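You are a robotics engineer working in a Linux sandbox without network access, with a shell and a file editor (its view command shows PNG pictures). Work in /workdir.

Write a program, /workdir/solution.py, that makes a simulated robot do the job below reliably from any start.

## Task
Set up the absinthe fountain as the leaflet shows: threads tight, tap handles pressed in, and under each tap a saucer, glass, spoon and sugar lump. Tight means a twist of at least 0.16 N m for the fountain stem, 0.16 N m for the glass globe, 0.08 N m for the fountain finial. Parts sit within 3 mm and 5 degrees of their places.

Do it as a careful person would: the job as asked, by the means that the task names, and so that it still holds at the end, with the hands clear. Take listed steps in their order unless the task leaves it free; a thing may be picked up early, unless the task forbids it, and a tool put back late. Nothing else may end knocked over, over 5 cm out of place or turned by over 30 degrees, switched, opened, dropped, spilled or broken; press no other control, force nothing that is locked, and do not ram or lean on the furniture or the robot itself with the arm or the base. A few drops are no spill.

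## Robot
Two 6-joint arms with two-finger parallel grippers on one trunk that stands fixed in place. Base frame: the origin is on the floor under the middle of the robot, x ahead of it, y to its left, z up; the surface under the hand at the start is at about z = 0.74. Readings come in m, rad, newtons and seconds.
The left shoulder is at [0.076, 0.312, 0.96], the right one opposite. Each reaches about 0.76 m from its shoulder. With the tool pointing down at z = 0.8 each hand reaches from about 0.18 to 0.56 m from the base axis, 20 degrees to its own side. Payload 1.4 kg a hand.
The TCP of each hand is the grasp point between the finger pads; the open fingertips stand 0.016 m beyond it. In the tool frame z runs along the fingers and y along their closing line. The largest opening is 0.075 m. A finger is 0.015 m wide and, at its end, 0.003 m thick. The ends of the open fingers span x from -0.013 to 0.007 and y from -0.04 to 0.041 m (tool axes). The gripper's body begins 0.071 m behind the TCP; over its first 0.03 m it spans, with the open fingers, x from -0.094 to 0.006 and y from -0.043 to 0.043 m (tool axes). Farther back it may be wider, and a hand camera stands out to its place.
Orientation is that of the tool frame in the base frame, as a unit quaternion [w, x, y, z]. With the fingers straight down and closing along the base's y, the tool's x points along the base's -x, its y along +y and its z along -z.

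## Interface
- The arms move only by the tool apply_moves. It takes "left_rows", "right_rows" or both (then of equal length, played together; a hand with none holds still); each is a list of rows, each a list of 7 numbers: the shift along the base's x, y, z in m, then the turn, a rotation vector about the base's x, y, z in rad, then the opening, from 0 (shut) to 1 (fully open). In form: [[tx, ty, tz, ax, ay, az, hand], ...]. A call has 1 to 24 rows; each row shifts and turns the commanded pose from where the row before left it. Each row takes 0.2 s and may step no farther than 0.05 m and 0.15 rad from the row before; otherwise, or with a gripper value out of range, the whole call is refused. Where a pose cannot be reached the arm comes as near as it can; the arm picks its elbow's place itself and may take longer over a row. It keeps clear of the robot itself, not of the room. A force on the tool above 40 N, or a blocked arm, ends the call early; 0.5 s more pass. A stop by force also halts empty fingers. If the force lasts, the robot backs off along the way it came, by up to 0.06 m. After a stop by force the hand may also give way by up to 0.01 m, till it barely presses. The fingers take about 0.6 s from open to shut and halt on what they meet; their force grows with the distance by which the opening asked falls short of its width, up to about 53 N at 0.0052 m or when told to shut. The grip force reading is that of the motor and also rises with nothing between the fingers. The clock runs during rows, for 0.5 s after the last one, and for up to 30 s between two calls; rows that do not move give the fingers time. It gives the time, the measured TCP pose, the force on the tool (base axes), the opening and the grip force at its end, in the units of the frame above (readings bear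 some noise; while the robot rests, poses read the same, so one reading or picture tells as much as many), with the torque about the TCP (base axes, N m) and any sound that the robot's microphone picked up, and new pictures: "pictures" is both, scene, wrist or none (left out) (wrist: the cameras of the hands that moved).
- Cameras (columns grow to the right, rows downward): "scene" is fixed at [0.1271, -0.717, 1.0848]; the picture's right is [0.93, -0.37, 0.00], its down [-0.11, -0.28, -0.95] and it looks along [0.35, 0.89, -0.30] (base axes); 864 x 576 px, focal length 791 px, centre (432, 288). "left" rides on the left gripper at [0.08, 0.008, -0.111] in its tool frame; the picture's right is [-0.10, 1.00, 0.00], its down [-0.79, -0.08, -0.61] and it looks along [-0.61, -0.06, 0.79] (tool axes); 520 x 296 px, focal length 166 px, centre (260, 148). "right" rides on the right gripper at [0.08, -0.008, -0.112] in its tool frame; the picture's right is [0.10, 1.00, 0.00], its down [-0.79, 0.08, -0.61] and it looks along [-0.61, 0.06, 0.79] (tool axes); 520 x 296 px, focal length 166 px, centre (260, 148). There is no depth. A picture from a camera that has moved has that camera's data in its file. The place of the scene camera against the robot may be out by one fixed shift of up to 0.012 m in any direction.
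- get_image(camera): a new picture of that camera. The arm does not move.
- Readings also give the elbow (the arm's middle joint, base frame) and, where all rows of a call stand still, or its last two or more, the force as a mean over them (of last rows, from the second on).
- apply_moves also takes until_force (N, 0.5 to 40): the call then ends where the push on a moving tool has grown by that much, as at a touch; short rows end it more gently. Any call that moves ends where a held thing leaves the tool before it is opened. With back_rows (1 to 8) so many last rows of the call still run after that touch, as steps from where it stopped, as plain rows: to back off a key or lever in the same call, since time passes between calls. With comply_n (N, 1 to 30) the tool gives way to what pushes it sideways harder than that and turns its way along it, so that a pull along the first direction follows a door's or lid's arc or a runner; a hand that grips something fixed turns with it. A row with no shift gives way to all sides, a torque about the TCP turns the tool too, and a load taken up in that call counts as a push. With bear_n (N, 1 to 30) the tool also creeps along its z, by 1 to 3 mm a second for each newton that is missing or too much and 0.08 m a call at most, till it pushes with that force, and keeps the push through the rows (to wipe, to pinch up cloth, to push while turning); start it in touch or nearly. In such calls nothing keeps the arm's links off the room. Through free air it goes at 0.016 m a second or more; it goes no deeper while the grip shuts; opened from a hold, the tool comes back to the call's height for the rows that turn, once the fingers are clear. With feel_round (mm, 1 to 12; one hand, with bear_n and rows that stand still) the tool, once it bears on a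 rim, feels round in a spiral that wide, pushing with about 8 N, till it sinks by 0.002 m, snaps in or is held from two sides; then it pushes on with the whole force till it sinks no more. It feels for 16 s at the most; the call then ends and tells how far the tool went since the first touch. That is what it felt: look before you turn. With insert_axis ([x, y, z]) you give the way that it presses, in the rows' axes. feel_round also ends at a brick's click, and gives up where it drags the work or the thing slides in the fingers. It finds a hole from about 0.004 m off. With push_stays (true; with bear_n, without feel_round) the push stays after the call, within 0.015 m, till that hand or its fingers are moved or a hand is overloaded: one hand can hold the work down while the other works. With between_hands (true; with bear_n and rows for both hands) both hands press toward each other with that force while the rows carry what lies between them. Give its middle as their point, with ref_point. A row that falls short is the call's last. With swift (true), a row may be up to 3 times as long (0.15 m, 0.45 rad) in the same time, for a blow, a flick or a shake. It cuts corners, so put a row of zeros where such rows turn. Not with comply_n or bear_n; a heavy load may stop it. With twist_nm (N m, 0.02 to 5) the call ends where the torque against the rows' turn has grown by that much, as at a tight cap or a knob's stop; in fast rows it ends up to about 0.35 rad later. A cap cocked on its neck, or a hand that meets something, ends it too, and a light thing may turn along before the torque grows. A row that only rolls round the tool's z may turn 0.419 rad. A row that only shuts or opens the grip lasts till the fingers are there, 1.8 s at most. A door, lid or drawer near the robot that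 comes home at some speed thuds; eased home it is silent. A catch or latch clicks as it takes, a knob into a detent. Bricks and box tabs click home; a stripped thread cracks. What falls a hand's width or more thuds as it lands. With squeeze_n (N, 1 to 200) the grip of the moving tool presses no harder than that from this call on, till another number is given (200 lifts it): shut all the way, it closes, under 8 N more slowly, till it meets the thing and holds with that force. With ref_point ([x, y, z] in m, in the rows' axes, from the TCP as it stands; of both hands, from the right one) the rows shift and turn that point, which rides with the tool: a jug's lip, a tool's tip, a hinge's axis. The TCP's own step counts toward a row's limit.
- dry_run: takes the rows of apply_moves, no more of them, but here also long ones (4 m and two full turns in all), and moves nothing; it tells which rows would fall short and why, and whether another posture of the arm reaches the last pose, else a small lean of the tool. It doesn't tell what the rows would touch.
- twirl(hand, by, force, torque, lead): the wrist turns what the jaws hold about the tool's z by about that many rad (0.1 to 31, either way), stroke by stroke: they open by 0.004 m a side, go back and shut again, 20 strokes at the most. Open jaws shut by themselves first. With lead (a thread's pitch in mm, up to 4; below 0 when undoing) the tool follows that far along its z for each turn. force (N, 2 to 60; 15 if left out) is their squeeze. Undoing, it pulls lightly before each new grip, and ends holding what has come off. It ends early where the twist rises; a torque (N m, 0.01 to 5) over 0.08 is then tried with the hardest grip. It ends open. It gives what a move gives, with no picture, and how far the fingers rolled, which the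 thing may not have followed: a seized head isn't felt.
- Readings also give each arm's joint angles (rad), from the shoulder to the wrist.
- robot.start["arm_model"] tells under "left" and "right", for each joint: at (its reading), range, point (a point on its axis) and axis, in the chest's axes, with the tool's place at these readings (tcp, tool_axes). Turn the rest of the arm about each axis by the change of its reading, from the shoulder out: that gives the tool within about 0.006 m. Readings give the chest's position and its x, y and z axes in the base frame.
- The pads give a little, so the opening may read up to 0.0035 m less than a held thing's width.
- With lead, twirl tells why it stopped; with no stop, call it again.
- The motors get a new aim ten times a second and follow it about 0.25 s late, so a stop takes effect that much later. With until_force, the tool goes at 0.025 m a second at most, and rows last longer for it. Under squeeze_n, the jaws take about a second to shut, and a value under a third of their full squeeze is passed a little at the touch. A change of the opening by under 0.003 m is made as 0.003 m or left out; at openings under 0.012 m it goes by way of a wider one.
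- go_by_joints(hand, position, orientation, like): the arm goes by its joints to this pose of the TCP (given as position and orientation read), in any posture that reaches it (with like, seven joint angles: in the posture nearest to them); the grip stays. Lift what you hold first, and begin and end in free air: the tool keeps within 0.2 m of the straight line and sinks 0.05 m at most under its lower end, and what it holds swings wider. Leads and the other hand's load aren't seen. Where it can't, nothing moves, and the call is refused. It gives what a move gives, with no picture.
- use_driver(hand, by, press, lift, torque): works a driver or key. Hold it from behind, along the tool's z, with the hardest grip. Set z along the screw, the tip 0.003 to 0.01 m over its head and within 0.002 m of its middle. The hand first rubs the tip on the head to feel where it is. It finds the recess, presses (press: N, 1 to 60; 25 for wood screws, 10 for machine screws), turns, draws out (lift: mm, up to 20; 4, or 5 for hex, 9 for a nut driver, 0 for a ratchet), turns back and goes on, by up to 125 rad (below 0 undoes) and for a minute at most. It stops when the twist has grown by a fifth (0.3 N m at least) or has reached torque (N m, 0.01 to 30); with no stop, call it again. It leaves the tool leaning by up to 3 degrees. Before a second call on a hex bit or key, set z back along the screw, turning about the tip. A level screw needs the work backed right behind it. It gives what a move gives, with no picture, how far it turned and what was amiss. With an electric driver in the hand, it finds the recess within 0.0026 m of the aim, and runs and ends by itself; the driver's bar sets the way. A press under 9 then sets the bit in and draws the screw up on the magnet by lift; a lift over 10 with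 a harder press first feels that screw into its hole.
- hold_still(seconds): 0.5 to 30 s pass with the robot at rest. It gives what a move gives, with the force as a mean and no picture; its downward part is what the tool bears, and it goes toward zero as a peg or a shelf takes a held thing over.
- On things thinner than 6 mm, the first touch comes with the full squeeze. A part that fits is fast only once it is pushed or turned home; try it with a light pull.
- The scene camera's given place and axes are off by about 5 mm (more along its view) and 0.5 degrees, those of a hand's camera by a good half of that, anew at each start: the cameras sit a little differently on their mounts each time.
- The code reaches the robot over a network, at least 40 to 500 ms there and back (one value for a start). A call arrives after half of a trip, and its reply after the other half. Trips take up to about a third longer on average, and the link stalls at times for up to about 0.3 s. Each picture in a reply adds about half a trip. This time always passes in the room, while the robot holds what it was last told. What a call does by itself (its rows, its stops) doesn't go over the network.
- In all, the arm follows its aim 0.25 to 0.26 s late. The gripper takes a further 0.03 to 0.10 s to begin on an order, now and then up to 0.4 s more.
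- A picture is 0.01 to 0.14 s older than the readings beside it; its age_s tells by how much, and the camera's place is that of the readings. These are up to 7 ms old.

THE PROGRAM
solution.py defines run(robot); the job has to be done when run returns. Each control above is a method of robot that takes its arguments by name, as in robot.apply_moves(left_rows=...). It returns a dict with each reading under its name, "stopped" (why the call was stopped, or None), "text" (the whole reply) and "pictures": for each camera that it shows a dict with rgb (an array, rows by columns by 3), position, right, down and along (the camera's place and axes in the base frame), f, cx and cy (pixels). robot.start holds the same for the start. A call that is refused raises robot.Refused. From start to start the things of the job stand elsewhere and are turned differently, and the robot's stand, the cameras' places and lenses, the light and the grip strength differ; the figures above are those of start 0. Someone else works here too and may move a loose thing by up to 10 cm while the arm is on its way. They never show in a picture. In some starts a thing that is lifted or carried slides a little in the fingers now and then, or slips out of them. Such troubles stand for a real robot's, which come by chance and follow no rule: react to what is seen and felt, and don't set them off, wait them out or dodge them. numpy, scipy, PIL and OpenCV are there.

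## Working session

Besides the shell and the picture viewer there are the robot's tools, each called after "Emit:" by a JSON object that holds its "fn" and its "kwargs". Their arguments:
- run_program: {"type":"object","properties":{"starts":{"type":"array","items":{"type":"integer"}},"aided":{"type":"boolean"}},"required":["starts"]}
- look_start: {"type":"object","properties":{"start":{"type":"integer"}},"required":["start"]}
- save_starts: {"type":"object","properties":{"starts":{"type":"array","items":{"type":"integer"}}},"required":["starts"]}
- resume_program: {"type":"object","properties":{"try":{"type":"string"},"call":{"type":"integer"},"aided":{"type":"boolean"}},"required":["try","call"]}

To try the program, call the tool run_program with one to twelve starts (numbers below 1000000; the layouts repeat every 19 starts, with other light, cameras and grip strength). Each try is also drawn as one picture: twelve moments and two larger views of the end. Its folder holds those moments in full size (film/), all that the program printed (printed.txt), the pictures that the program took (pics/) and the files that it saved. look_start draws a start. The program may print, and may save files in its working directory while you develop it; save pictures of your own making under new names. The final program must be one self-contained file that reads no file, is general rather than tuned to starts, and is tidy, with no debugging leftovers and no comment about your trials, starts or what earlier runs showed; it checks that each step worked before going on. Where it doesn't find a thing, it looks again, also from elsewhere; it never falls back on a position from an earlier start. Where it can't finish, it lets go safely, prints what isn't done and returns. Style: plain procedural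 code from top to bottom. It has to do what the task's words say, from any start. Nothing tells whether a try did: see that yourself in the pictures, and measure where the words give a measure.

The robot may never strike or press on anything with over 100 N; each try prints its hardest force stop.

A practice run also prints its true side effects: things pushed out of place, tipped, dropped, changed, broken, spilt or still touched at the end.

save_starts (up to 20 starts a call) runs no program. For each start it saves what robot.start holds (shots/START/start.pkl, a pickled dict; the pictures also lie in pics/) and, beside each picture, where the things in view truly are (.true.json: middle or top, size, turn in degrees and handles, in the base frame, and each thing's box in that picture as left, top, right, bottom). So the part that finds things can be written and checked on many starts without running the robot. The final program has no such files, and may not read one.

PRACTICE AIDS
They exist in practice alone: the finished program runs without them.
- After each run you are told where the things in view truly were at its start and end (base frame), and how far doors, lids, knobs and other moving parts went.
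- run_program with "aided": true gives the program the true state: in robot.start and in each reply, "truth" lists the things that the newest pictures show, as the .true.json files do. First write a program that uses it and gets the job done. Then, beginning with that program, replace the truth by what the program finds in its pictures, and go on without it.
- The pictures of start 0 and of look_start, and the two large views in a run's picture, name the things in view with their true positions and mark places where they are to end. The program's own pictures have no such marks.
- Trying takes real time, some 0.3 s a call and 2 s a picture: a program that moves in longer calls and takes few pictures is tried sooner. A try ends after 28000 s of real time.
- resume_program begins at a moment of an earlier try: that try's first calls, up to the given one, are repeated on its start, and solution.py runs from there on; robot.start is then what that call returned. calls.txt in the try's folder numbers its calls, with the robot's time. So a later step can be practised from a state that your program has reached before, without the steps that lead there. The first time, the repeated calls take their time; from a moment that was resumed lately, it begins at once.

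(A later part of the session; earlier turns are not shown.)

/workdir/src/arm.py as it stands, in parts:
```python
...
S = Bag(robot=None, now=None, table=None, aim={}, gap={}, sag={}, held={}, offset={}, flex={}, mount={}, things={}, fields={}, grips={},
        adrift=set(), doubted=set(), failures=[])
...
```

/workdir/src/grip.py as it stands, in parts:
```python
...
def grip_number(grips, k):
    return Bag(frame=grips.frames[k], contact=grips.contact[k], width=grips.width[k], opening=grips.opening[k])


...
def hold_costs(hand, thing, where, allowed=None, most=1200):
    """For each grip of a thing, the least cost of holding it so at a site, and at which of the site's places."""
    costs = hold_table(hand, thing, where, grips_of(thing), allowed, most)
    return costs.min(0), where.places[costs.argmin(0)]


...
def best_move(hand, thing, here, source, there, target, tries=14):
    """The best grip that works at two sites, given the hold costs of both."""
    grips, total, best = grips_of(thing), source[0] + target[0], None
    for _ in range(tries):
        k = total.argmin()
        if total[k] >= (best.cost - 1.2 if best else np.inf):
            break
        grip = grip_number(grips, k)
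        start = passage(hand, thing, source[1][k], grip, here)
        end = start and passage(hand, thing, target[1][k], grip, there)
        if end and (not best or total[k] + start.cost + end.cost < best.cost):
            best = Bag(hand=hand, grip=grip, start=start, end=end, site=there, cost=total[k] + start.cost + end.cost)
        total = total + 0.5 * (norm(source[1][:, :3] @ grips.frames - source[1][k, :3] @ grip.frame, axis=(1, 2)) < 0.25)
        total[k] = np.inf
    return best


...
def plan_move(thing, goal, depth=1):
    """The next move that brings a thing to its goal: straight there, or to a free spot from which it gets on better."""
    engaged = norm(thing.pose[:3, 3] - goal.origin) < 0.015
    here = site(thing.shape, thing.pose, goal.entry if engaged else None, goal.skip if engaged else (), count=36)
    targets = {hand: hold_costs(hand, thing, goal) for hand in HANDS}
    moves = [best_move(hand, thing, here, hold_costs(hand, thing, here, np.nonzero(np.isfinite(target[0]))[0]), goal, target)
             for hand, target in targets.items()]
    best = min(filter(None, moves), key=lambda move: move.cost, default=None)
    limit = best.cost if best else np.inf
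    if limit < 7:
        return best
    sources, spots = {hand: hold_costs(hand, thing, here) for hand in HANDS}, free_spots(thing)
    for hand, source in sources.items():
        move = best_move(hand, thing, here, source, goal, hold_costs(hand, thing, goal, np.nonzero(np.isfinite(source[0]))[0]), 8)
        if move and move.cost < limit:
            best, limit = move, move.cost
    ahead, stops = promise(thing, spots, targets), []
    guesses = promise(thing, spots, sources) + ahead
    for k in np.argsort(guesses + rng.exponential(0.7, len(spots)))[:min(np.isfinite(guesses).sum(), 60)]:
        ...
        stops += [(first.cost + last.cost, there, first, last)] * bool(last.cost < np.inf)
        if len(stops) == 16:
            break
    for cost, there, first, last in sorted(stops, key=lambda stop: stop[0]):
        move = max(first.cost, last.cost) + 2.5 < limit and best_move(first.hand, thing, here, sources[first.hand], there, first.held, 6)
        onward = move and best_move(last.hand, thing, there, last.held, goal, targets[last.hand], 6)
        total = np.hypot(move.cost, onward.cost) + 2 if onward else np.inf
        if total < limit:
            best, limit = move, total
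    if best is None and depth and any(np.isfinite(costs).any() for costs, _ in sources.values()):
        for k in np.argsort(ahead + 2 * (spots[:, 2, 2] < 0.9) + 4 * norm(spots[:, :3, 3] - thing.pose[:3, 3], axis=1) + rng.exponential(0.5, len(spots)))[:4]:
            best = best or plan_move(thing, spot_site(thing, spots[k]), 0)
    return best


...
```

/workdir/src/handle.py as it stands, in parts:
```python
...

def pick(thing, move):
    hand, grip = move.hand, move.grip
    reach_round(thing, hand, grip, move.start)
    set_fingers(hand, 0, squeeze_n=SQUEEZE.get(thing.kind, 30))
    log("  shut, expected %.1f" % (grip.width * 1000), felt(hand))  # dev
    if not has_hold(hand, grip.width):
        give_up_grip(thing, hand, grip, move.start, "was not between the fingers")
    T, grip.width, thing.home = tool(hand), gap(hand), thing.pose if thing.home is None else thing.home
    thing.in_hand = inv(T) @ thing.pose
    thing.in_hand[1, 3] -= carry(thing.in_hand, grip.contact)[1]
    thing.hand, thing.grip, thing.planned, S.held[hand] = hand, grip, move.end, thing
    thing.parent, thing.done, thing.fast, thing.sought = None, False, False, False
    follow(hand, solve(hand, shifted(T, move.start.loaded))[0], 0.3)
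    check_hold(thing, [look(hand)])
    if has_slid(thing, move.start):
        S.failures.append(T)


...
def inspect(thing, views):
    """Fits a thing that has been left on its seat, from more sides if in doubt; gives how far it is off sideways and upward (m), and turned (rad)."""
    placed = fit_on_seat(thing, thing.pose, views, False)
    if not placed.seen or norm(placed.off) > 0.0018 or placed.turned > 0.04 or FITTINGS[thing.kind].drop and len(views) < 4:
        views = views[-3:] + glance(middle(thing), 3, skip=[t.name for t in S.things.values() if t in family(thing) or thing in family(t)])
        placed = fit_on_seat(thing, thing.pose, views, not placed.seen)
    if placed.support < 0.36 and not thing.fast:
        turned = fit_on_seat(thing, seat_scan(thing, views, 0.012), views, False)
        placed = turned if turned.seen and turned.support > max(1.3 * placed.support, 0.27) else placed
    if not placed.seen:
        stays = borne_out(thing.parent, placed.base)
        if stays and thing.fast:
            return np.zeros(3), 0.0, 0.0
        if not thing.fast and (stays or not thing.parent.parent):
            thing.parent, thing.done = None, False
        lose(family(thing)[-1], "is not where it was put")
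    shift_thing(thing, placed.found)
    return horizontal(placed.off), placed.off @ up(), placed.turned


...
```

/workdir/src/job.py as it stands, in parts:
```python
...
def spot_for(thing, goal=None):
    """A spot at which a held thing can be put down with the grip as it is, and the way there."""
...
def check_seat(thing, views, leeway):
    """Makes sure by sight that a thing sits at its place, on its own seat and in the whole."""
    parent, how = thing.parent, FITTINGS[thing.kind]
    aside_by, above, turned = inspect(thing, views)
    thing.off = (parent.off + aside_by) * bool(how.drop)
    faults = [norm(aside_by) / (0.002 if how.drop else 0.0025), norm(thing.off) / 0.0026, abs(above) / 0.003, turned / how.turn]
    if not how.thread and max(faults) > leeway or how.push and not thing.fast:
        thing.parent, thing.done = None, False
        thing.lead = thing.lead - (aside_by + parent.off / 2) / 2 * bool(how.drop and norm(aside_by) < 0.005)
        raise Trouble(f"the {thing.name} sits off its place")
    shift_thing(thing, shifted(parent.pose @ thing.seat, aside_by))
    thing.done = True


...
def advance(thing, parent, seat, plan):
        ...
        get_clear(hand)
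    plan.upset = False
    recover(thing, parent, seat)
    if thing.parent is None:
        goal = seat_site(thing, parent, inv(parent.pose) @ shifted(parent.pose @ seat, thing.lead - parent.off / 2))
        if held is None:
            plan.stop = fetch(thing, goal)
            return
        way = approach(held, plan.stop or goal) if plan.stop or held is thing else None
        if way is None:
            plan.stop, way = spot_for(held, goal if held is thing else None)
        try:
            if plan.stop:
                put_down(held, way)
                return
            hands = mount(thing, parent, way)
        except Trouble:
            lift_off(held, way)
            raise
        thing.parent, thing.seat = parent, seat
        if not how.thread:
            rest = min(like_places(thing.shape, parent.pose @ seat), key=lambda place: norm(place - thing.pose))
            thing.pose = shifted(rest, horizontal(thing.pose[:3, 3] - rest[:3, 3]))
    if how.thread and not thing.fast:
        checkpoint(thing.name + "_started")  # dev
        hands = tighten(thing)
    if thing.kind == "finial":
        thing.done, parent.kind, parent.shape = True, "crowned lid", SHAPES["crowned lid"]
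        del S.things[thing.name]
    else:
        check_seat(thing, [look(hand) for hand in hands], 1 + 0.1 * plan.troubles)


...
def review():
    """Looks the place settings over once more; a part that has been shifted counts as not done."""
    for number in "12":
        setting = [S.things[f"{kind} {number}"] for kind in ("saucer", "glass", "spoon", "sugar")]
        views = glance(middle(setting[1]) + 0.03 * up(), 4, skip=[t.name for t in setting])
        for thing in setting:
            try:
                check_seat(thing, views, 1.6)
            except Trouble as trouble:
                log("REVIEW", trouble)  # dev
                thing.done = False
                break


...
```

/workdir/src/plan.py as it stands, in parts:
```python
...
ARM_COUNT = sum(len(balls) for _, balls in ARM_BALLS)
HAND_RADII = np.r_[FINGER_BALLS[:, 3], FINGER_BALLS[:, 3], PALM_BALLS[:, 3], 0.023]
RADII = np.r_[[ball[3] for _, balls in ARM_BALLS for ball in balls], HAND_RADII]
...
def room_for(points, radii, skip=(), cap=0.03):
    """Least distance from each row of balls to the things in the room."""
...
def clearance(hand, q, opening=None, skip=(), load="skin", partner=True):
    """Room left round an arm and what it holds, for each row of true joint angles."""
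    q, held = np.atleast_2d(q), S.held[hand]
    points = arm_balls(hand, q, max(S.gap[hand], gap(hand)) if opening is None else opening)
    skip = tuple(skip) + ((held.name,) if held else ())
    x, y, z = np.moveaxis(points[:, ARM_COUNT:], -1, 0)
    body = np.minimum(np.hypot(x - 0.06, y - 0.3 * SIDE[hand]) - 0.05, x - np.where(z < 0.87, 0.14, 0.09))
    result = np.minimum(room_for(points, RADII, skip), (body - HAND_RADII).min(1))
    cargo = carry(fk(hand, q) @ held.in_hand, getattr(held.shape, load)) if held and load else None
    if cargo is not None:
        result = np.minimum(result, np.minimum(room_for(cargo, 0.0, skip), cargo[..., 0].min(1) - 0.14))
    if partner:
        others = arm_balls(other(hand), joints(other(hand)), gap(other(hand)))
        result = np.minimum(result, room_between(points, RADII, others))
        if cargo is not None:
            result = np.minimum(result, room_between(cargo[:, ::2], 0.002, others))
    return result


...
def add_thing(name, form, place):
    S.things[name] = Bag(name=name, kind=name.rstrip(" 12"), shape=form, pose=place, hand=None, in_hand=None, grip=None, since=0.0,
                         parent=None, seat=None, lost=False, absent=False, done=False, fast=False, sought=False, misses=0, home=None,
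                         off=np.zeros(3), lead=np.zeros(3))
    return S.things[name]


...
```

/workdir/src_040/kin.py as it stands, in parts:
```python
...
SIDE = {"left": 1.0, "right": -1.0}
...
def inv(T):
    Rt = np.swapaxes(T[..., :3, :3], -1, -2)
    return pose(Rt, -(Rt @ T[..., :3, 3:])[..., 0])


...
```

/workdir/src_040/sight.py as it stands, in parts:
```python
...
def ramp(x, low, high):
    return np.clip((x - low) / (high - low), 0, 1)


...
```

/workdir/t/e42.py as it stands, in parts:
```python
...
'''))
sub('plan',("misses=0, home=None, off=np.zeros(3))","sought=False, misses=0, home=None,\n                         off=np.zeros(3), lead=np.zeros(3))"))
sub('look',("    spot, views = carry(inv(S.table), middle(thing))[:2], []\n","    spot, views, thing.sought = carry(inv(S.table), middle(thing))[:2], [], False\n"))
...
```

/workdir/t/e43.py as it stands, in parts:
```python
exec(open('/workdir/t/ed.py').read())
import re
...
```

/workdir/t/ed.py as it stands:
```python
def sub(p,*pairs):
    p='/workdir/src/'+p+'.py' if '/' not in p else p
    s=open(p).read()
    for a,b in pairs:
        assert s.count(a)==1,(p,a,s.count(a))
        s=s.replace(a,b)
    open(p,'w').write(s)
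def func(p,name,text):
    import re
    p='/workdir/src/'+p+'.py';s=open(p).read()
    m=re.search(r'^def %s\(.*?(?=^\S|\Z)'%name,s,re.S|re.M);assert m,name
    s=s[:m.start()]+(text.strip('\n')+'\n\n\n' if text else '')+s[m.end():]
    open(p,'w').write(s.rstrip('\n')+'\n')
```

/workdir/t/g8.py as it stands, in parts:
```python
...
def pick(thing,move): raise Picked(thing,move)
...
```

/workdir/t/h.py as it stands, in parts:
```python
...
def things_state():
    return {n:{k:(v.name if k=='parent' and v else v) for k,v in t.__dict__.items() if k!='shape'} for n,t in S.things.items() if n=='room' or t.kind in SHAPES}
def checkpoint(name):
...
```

```bash
cd /workdir; cat > t/e44.py <<'E'
exec(open('/workdir/t/ed.py').read())
sub('plan',
 ('''    x, y, z = np.moveaxis(points[:, ARM_COUNT:], -1, 0)
    body = np.minimum(np.hypot(x - 0.06, y - 0.3 * SIDE[hand]) - 0.05, x - np.where(z < 0.87, 0.14, 0.09))
    result = np.minimum(room_for(points, RADII, skip), (body - HAND_RADII).min(1))
''','''    x, y, z = np.moveaxis(points[:, ARM_COUNT - 3:], -1, 0)
    trunk = np.where(z < 0.87, 0.14, 0.09) + 0.035 * ramp(np.abs(y), 0.2, 0.12) * ramp(z, 1.25, 1.15) * np.where(z < 0.87, 0.5, 1)
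    body = np.minimum(np.hypot(x - 0.06, y - 0.3 * SIDE[hand]) - 0.05 + (z > 1.1), x - trunk)
    result = np.minimum(room_for(points, RADII, skip), (body - RADII[ARM_COUNT - 3:]).min(1))
'''),
 ("sought=False, misses=0, home=None,\n                         off","sought=False, misses=0, faults=0,\n                         home=None, off"))
sub('grip',("opening=grips.opening[k])","opening=grips.opening[k], faults=0)"))
sub('job',
 ("* bool(how.drop)\n    faults","* bool(how.drop or not how.feels)\n    faults"),
 ("        thing.parent, thing.done = None, False\n        thing.lead","        thing.parent, thing.done, thing.faults = None, False, thing.faults + 1\n        thing.lead"),
 ("1 + 0.1 * plan.troubles)","1 + 0.07 * thing.faults)"),
 ("if plan.stop or held is thing else None","if (plan.stop or held is thing) and held.grip.faults < 3 else None"),
 ("            plan.stop, way = spot_for(held, goal if held is thing else None)\n","            (plan.stop, way), held.grip.faults = spot_for(held, goal if held is thing else None), 0\n"),
 ("        except Trouble:\n            lift_off","        except Trouble:\n            held.grip.faults += 1\n            S.failures.append(way.place @ inv(held.in_hand))\n            lift_off"),
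 ("check_seat(thing, views, 1.6)","check_seat(thing, views, 1.4 + 0.07 * thing.faults)"))
E
python3 t/e44.py; cat t/g8.py; grep -n "def park" -A12 src/*.py; grep -n "def rest_joints" -A5 src/*.py
```

```text
exec(open('/workdir/t/dev.py').read())
class Picked(Exception): pass
def pick(thing,move): raise Picked(thing,move)
for s in eval(sys.argv[1]):
    found(s);pl=S.things['plinth'];J={h:rest_joints(h) for h in HANDS};joints=lambda h:J[h]
    if pl.pose[1,0]>0: pl.pose=pl.pose@at(turn=(0,0,180))
    for n,p,seat in STEPS:
        t=S.things[n];par=S.things[p];t0=time.process_time();out=[]
        if n in sys.argv[2].split(',') or sys.argv[2]=='all':
            goal=seat_site(t,par,seat)
            for k in range(5):
                log=lambda *a:None;told=lambda m:''
                try: fetch(t,goal)
                except Picked as e: th,m=e.args
                except Trouble as e: out.append('NONE');break
                pit=lambda w:np.degrees(np.arcsin(-(w.place@m.grip.frame)[2,2]))
                Q=lambda w,sh:solve(m.hand,shifted(w.place@m.grip.frame,sh))[0]
                th.pose=m.start.place;th.in_hand=inv(m.grip.frame);S.held[m.hand]=th;J[m.hand]=Q(m.start,m.start.loaded[-1]);S.gap[m.hand]=S.now[m.hand+'_finger_gap']=m.grip.width
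                r=plan_route(m.hand,Q(m.end,m.end.loaded[-1]),.027);S.held[m.hand]=None;J[m.hand]=rest_joints(m.hand)
                out.append('%s%s c%.1f z%.0f p%.0f/%.0f%s'%(th.name+' ' if th is not t else '',m.hand[0],m.cost,m.grip.contact[2]*1000,pit(m.start),pit(m.end),' NOROUTE'*(r is None)))
                th.pose=m.end.place
                if m.site is goal: break
            if len(out)>1 or sys.argv[2]!='all' or 'NO' in out[0] or m.cost>7: print('%2d %-9s %4.1fs %s'%(s,n,time.process_time()-t0,' => '.join(out)),flush=True)
        t.pose=par.pose@seat;t.parent=par
        if n=='finial': del S.things[n];par.kind='crowned lid';par.shape=SHAPES[par.kind]
src/survey.py:19:def park(hand):
src/survey.py-20-    if np.abs(joints(hand) - rest_joints(hand)).max() > 0.1:
src/survey.py-21-        travel(hand, rest_joints(hand))
src/survey.py-22-
src/survey.py-23-
src/survey.py-24-def begin(robot):
src/survey.py-25-    S.robot, S.now, S.things, S.fields, S.adrift = robot, robot.start, {}, {}, set()
src/survey.py-26-    for hand in HANDS:
src/survey.py-27-        S.offset[hand], S.flex[hand], S.mount[hand] = np.zeros(6), USUAL_FLEX.copy(), nominal_mount(hand)
src/survey.py-28-        S.held[hand], S.sag[hand], S.gap[hand], S.aim[hand] = None, np.zeros(6), gap(hand), fk(hand, read_joints(hand))
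src/survey.py-29-    add_thing("table", shape(block((150, -1500, 0), (1500, 1500, 1000 * TABLE_Z), GREY)), np.eye(4))
src/survey.py-30-    add_thing("unknown", shape(block((200, -1500, 700), (1500, 1500, 885), GREY), block((560, -1500, 700), (1500, 1500, 1020), GREY)), np.eye(4))
src/survey.py-31-
src/survey.py:15:def rest_joints(hand):
src/survey.py-16-    return solve(hand, pose(aim(rad(35) * SIDE[hand], rad(75)), (0.27, 0.47 * SIDE[hand], 1.03)))[0]
src/survey.py-17-
src/survey.py-18-
src/survey.py-19-def park(hand):
src/survey.py-20-    if np.abs(joints(hand) - rest_joints(hand)).max() > 0.1:
```

```bash
cd /workdir; python3 - <<'E'
exec(open('/workdir/t/ed.py').read())
sub('plan',(" - 0.05 + (z > 1.1), x - trunk)"," - 0.05, x - trunk)"),
("    trunk = np.where(z < 0.87, 0.14, 0.09) + 0.035 * ramp(np.abs(y), 0.2, 0.12) * ramp(z, 1.25, 1.15) * np.where(z < 0.87, 0.5, 1)\n","    trunk = np.where(z < 0.87, 0.14, 0.09) + np.where(z < 0.87, 0.017, 0.035) * ramp(np.abs(y), 0.2, 0.12) * ramp(z, 1.25, 1.15)\n"))
sub('job',("            S.failures.append(way.place @ inv(held.in_hand))\n","            S.failures += [way.place @ inv(held.in_hand)] * (held.grip.faults > 1)\n"))
E
(python3 t/g8.py "range(0,19,2)" all > t/o1.txt 2>&1 &) ; python3 t/g8.py "range(1,19,2)" all > t/o2.txt 2>&1; sleep 30; cat t/o1.txt t/o2.txt | sort -n | cut -c1-170
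```

```text
 0 handle 2   1.7s r c2.5 z20 p84/84 => l c5.5 z20 p82/-7
 0 stem       1.9s l c1.0 z91 p48/48 => l c1.9 z93 p69/17
 0 sugar 2    6.6s r c1.2 z12 p90/89 => l c6.0 z10 p54/53
 1 handle 2   1.6s r c1.6 z20 p88/89 => l c5.5 z24 p79/-3
 1 stem       2.8s l c2.2 z86 p59/62 => l c2.1 z99 p58/28
 1 sugar 2    4.1s l c3.0 z12 p41/41 => l c5.5 z11 p60/57
 2 handle 2   3.0s l c2.5 z21 p84/83 => l c6.0 z22 p63/13
 2 stem       2.4s l c4.8 z98 p51/76 => l c2.1 z84 p57/32
 2 sugar 2    8.2s r c1.3 z12 p89/90 => l c2.0 z12 p65/65
 3 handle 1   2.1s r c1.7 z20 p89/89 => r c4.6 z21 p77/-1
 3 handle 2   2.4s r c2.6 z24 p88/88 => l c6.0 z23 p64/11
 3 lid        1.9s r c0.4 z46 p84/84 => l c0.5 z47 p46/46
 3 sugar 2    4.1s l c10.4 z12 p37/36
 4 finial     3.0s r c1.8 z17 p82/82 => r c1.1 z19 p56/33
 4 globe      8.2s r c6.6 z3 p35/33 => l c2.8 z137 p8/19
 4 handle 2   2.2s r c2.9 z21 p63/64 => r c4.6 z20 p81/-7
 4 stem      20.9s glass 1 l c1.6 z93 p17/17 => l c3.0 z99 p65/17 => l c0.6 z205 p38/38
 4 sugar 2    8.3s r c1.7 z12 p89/89 => l c2.4 z12 p65/65
 5 handle 1   2.7s r c2.0 z20 p89/89 => r c4.4 z24 p86/-10
 5 handle 2   2.3s r c2.7 z24 p83/85 => l c5.7 z24 p79/-4
 5 sugar 2    5.4s r c1.6 z12 p83/84 => l c3.2 z11 p67/66
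 6 handle 2   1.5s r c3.2 z21 p66/64 => l c6.3 z22 p69/6
 6 sugar 2    5.2s r c1.3 z12 p89/90 => l c2.1 z12 p66/65
 7 handle 1   3.4s r c3.9 z25 p42/43 => r c5.3 z23 p64/11
 8 finial     2.2s r c1.8 z17 p75/74 => r c1.2 z19 p56/33
 8 handle 1   1.9s r c2.8 z23 p75/74 => r c4.3 z25 p76/-0
 8 stem       4.8s l c7.3 z97 p49/16 => l c0.6 z80 p24/24
 8 sugar 2    9.3s l c2.1 z12 p49/50 => r c2.2 z12 p50/50 => r c2.7 z11 p40/40 => r c2.8 z11 p40/40 => r c1.7 z12 p75/75
 9 finial     2.4s r c1.7 z19 p74/71 => r c1.4 z16 p55/36
 9 guard      4.7s r c1.0 z107 p34/34 => l c2.4 z110 p31/31
 9 handle 2   1.6s r c1.5 z20 p88/89 => l c5.8 z21 p60/16
 9 stem       6.1s saucer 1 l c2.5 z16 p34/35 => glass 2 l c1.1 z86 p20/20 => NONE
 9 sugar 2    5.4s r c1.4 z12 p84/84 => l c2.9 z11 p66/66
10 globe      5.7s r c2.6 z137 p16/38 => l c1.6 z136 p3/4
10 handle 2   2.2s r c2.0 z20 p81/82 => l c5.7 z22 p69/7
10 stem      20.4s glass 1 l c1.3 z86 p26/26 => l c3.4 z95 p52/27 => l c0.6 z205 p60/60
10 sugar 1    4.7s r c1.4 z12 p89/89 => r c2.3 z12 p50/49
10 sugar 2   11.9s r c1.2 z12 p89/89 => l c4.9 z11 p45/45 => l c2.5 z11 p40/40 => r c2.2 z12 p50/50 => r c2.2 z12 p50/49
11 globe      3.4s r c6.6 z3 p32/39 => l c2.7 z137 p8/-2
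11 handle 2   1.4s r c3.0 z22 p76/75 => l c5.5 z24 p79/-4
11 stem       9.2s l c3.0 z85 p61/60 => r c2.1 z93 p69/17
11 sugar 2    1.6s l c8.1 z12 p37/36
12 handle 1   1.8s r c2.4 z20 p77/76 => r c4.2 z25 p75/-1
12 handle 2   2.1s r c2.0 z20 p80/81 => l c5.7 z20 p81/-6
12 stem       3.2s l c2.1 z99 p61/21 => l c0.8 z205 p60/60
12 sugar 2   13.0s r c2.0 z11 p71/71 => l c2.2 z12 p49/49 => l c2.2 z12 p49/50 => r c1.6 z12 p89/88 => l c3.9 z12 p73/69
13 globe      2.3s l c7.7 z138 p33/-16
13 guard      4.2s r c1.0 z108 p49/49 => l c2.5 z110 p30/31
13 handle 2   2.7s r c2.5 z25 p89/89 => l c6.6 z22 p54/21
13 stem       3.0s l c1.8 z99 p60/61 => l c1.8 z84 p56/32
13 sugar 2    6.1s r c1.5 z12 p84/84 => l c2.1 z11 p67/66
14 globe      5.5s r c7.3 z3 p35/35 => r c3.3 z137 p22/18
14 handle 2   6.8s r c2.6 z21 p83/83 => r c4.5 z25 p76/-1
14 stem       4.3s l c8.3 z144 p28/22 => l c0.6 z205 p59/59
15 guard      3.6s r c1.0 z108 p49/49 => l c2.4 z109 p35/35
15 handle 1   2.5s l c2.6 z21 p82/83 => r c4.5 z21 p76/-1
15 handle 2   1.8s r c1.7 z20 p89/89 => l c5.6 z24 p79/-4
17 handle 2   2.5s r c1.5 z20 p89/89 => l c6.3 z24 p72/4
17 sugar 2    5.7s r c1.7 z12 p76/75 => l c6.3 z11 p70/69
```

```bash
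cd /workdir; grep "^1[68]" t/o1.txt | cut -c1-170; python3 - <<'E'
exec(open('/workdir/t/ed.py').read())
sub('grip',
("opening=grips.opening[k], faults=0)","opening=grips.opening[k], number=k, faults=0)"),
('''             for hand, target in targets.items()]
''','''             for hand, target in targets.items()]
    for meant in thing.onward[-1:]:
        source, target = (hold_costs(meant.hand, thing, where, np.array([meant.grip.number])) for where in (here, goal))
        moves.append(best_move(meant.hand, thing, here, source, goal, target))
'''),
("    if limit < 7:\n","    if limit < 7 + 3 * len(thing.onward):\n"),
("            best, limit = move, total\n","            best, limit, move.onward = move, total, [onward]\n"),
("site=there, cost=total[k]","site=there, onward=[], cost=total[k]"))
sub('plan',("home=None, off=","home=None, onward=[], off="))
sub('job',("    pick(thing, move)\n","    pick(thing, move)\n    thing.onward = thing.onward + move.onward\n"))
sub('/workdir/t/g8.py',("                th.pose=m.end.place\n","                th.pose=m.end.place;th.onward=th.onward+m.onward\n"))
sub('/workdir/t/h.py',("for k,v in t.__dict__.items() if k!='shape'}","for k,v in t.__dict__.items() if k not in('shape','onward')}"))
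E
(python3 t/g8.py "[8,10,12]*2" "sugar 2" > t/o1.txt 2>&1 &) ; python3 t/g8.py "[3,11,16,18]*2" "sugar 2,finial" > t/o2.txt 2>&1; sleep 3; cat t/o1.txt t/o2.txt | sort -n | cut -c1-170
```

```text

 3 finial     0.6s r c2.1 z17 p48/42
 3 finial     0.7s r c3.0 z18 p57/32
 3 sugar 2    6.6s r c1.2 z12 p88/88 => l c4.8 z11 p72/70
 3 sugar 2    8.5s r c1.3 z12 p88/88 => l c5.4 z11 p56/55
 8 sugar 2    4.6s l c1.9 z12 p64/64 => l c3.8 z12 p71/67
 8 sugar 2    5.3s r c1.7 z12 p72/74 => l c3.7 z12 p71/67
10 sugar 2    8.8s r c1.5 z12 p76/76 => r c1.7 z12 p76/76 => l c4.7 z12 p69/67
10 sugar 2   10.4s r c1.5 z12 p76/76 => r c2.0 z11 p70/70 => r c2.0 z12 p65/64 => l c4.8 z11 p59/57
11 finial     0.7s r c2.1 z19 p57/34
11 finial     0.8s r c2.2 z19 p46/44
11 sugar 2    4.4s l c3.3 z12 p40/40 => l c3.8 z12 p63/62
11 sugar 2    7.2s l c6.2 z10 p41/41 => l c6.2 z12 p41/41 => l c5.7 z12 p41/41 => l c3.8 z12 p64/62
12 sugar 2    9.4s r c1.4 z12 p81/82 => l c2.8 z12 p63/63 => l c3.5 z12 p69/67
12 sugar 2   11.3s r c2.3 z11 p55/56 => r c2.2 z12 p45/45 => r c2.2 z12 p45/45 => r c2.3 z12 p45/45 => r c2.3 z11 p56/56
16 finial     0.9s NONE
16 finial     1.6s r c7.4 z19 p41/42
16 finial     1.9s r c7.4 z19 p41/42
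16 sugar 2    5.2s l c2.3 z11 p65/67 => l c3.6 z12 p68/67
16 sugar 2    6.5s r c1.3 z12 p88/87 => l c2.7 z11 p42/42 => l c4.6 z12 p64/62
16 sugar 2   15.9s l c2.3 z12 p51/52 => l c2.1 z12 p52/51 => l c2.1 z12 p51/52 => l c2.1 z12 p52/52 => l c4.0 z12 p65/63
18 finial     0.8s r c1.2 z17 p61/30
18 finial     0.9s r c1.4 z17 p61/30
18 handle 2   2.2s r c3.2 z23 p75/74 => l c6.8 z22 p63/13
18 sugar 2    2.2s l c3.6 z12 p65/64
18 sugar 2    2.4s l c3.6 z12 p65/64
```

```bash
cd /workdir; wc -l src/*; ls runs | tail -8
```

```text
     1 src/ORDER
   198 src/arm.py
   120 src/calib.py
   262 src/find.py
   285 src/grip.py
   432 src/handle.py
    14 src/head.py
   223 src/job.py
   102 src/kin.py
   189 src/look.py
    94 src/parts.py
   234 src/plan.py
    37 src/seats.py
   218 src/sight.py
   162 src/solid.py
    46 src/survey.py
  2617 total
040_start30
040_start31
041_start0
041_start12
041_start14
041_start2
041_start6
041_start8
```

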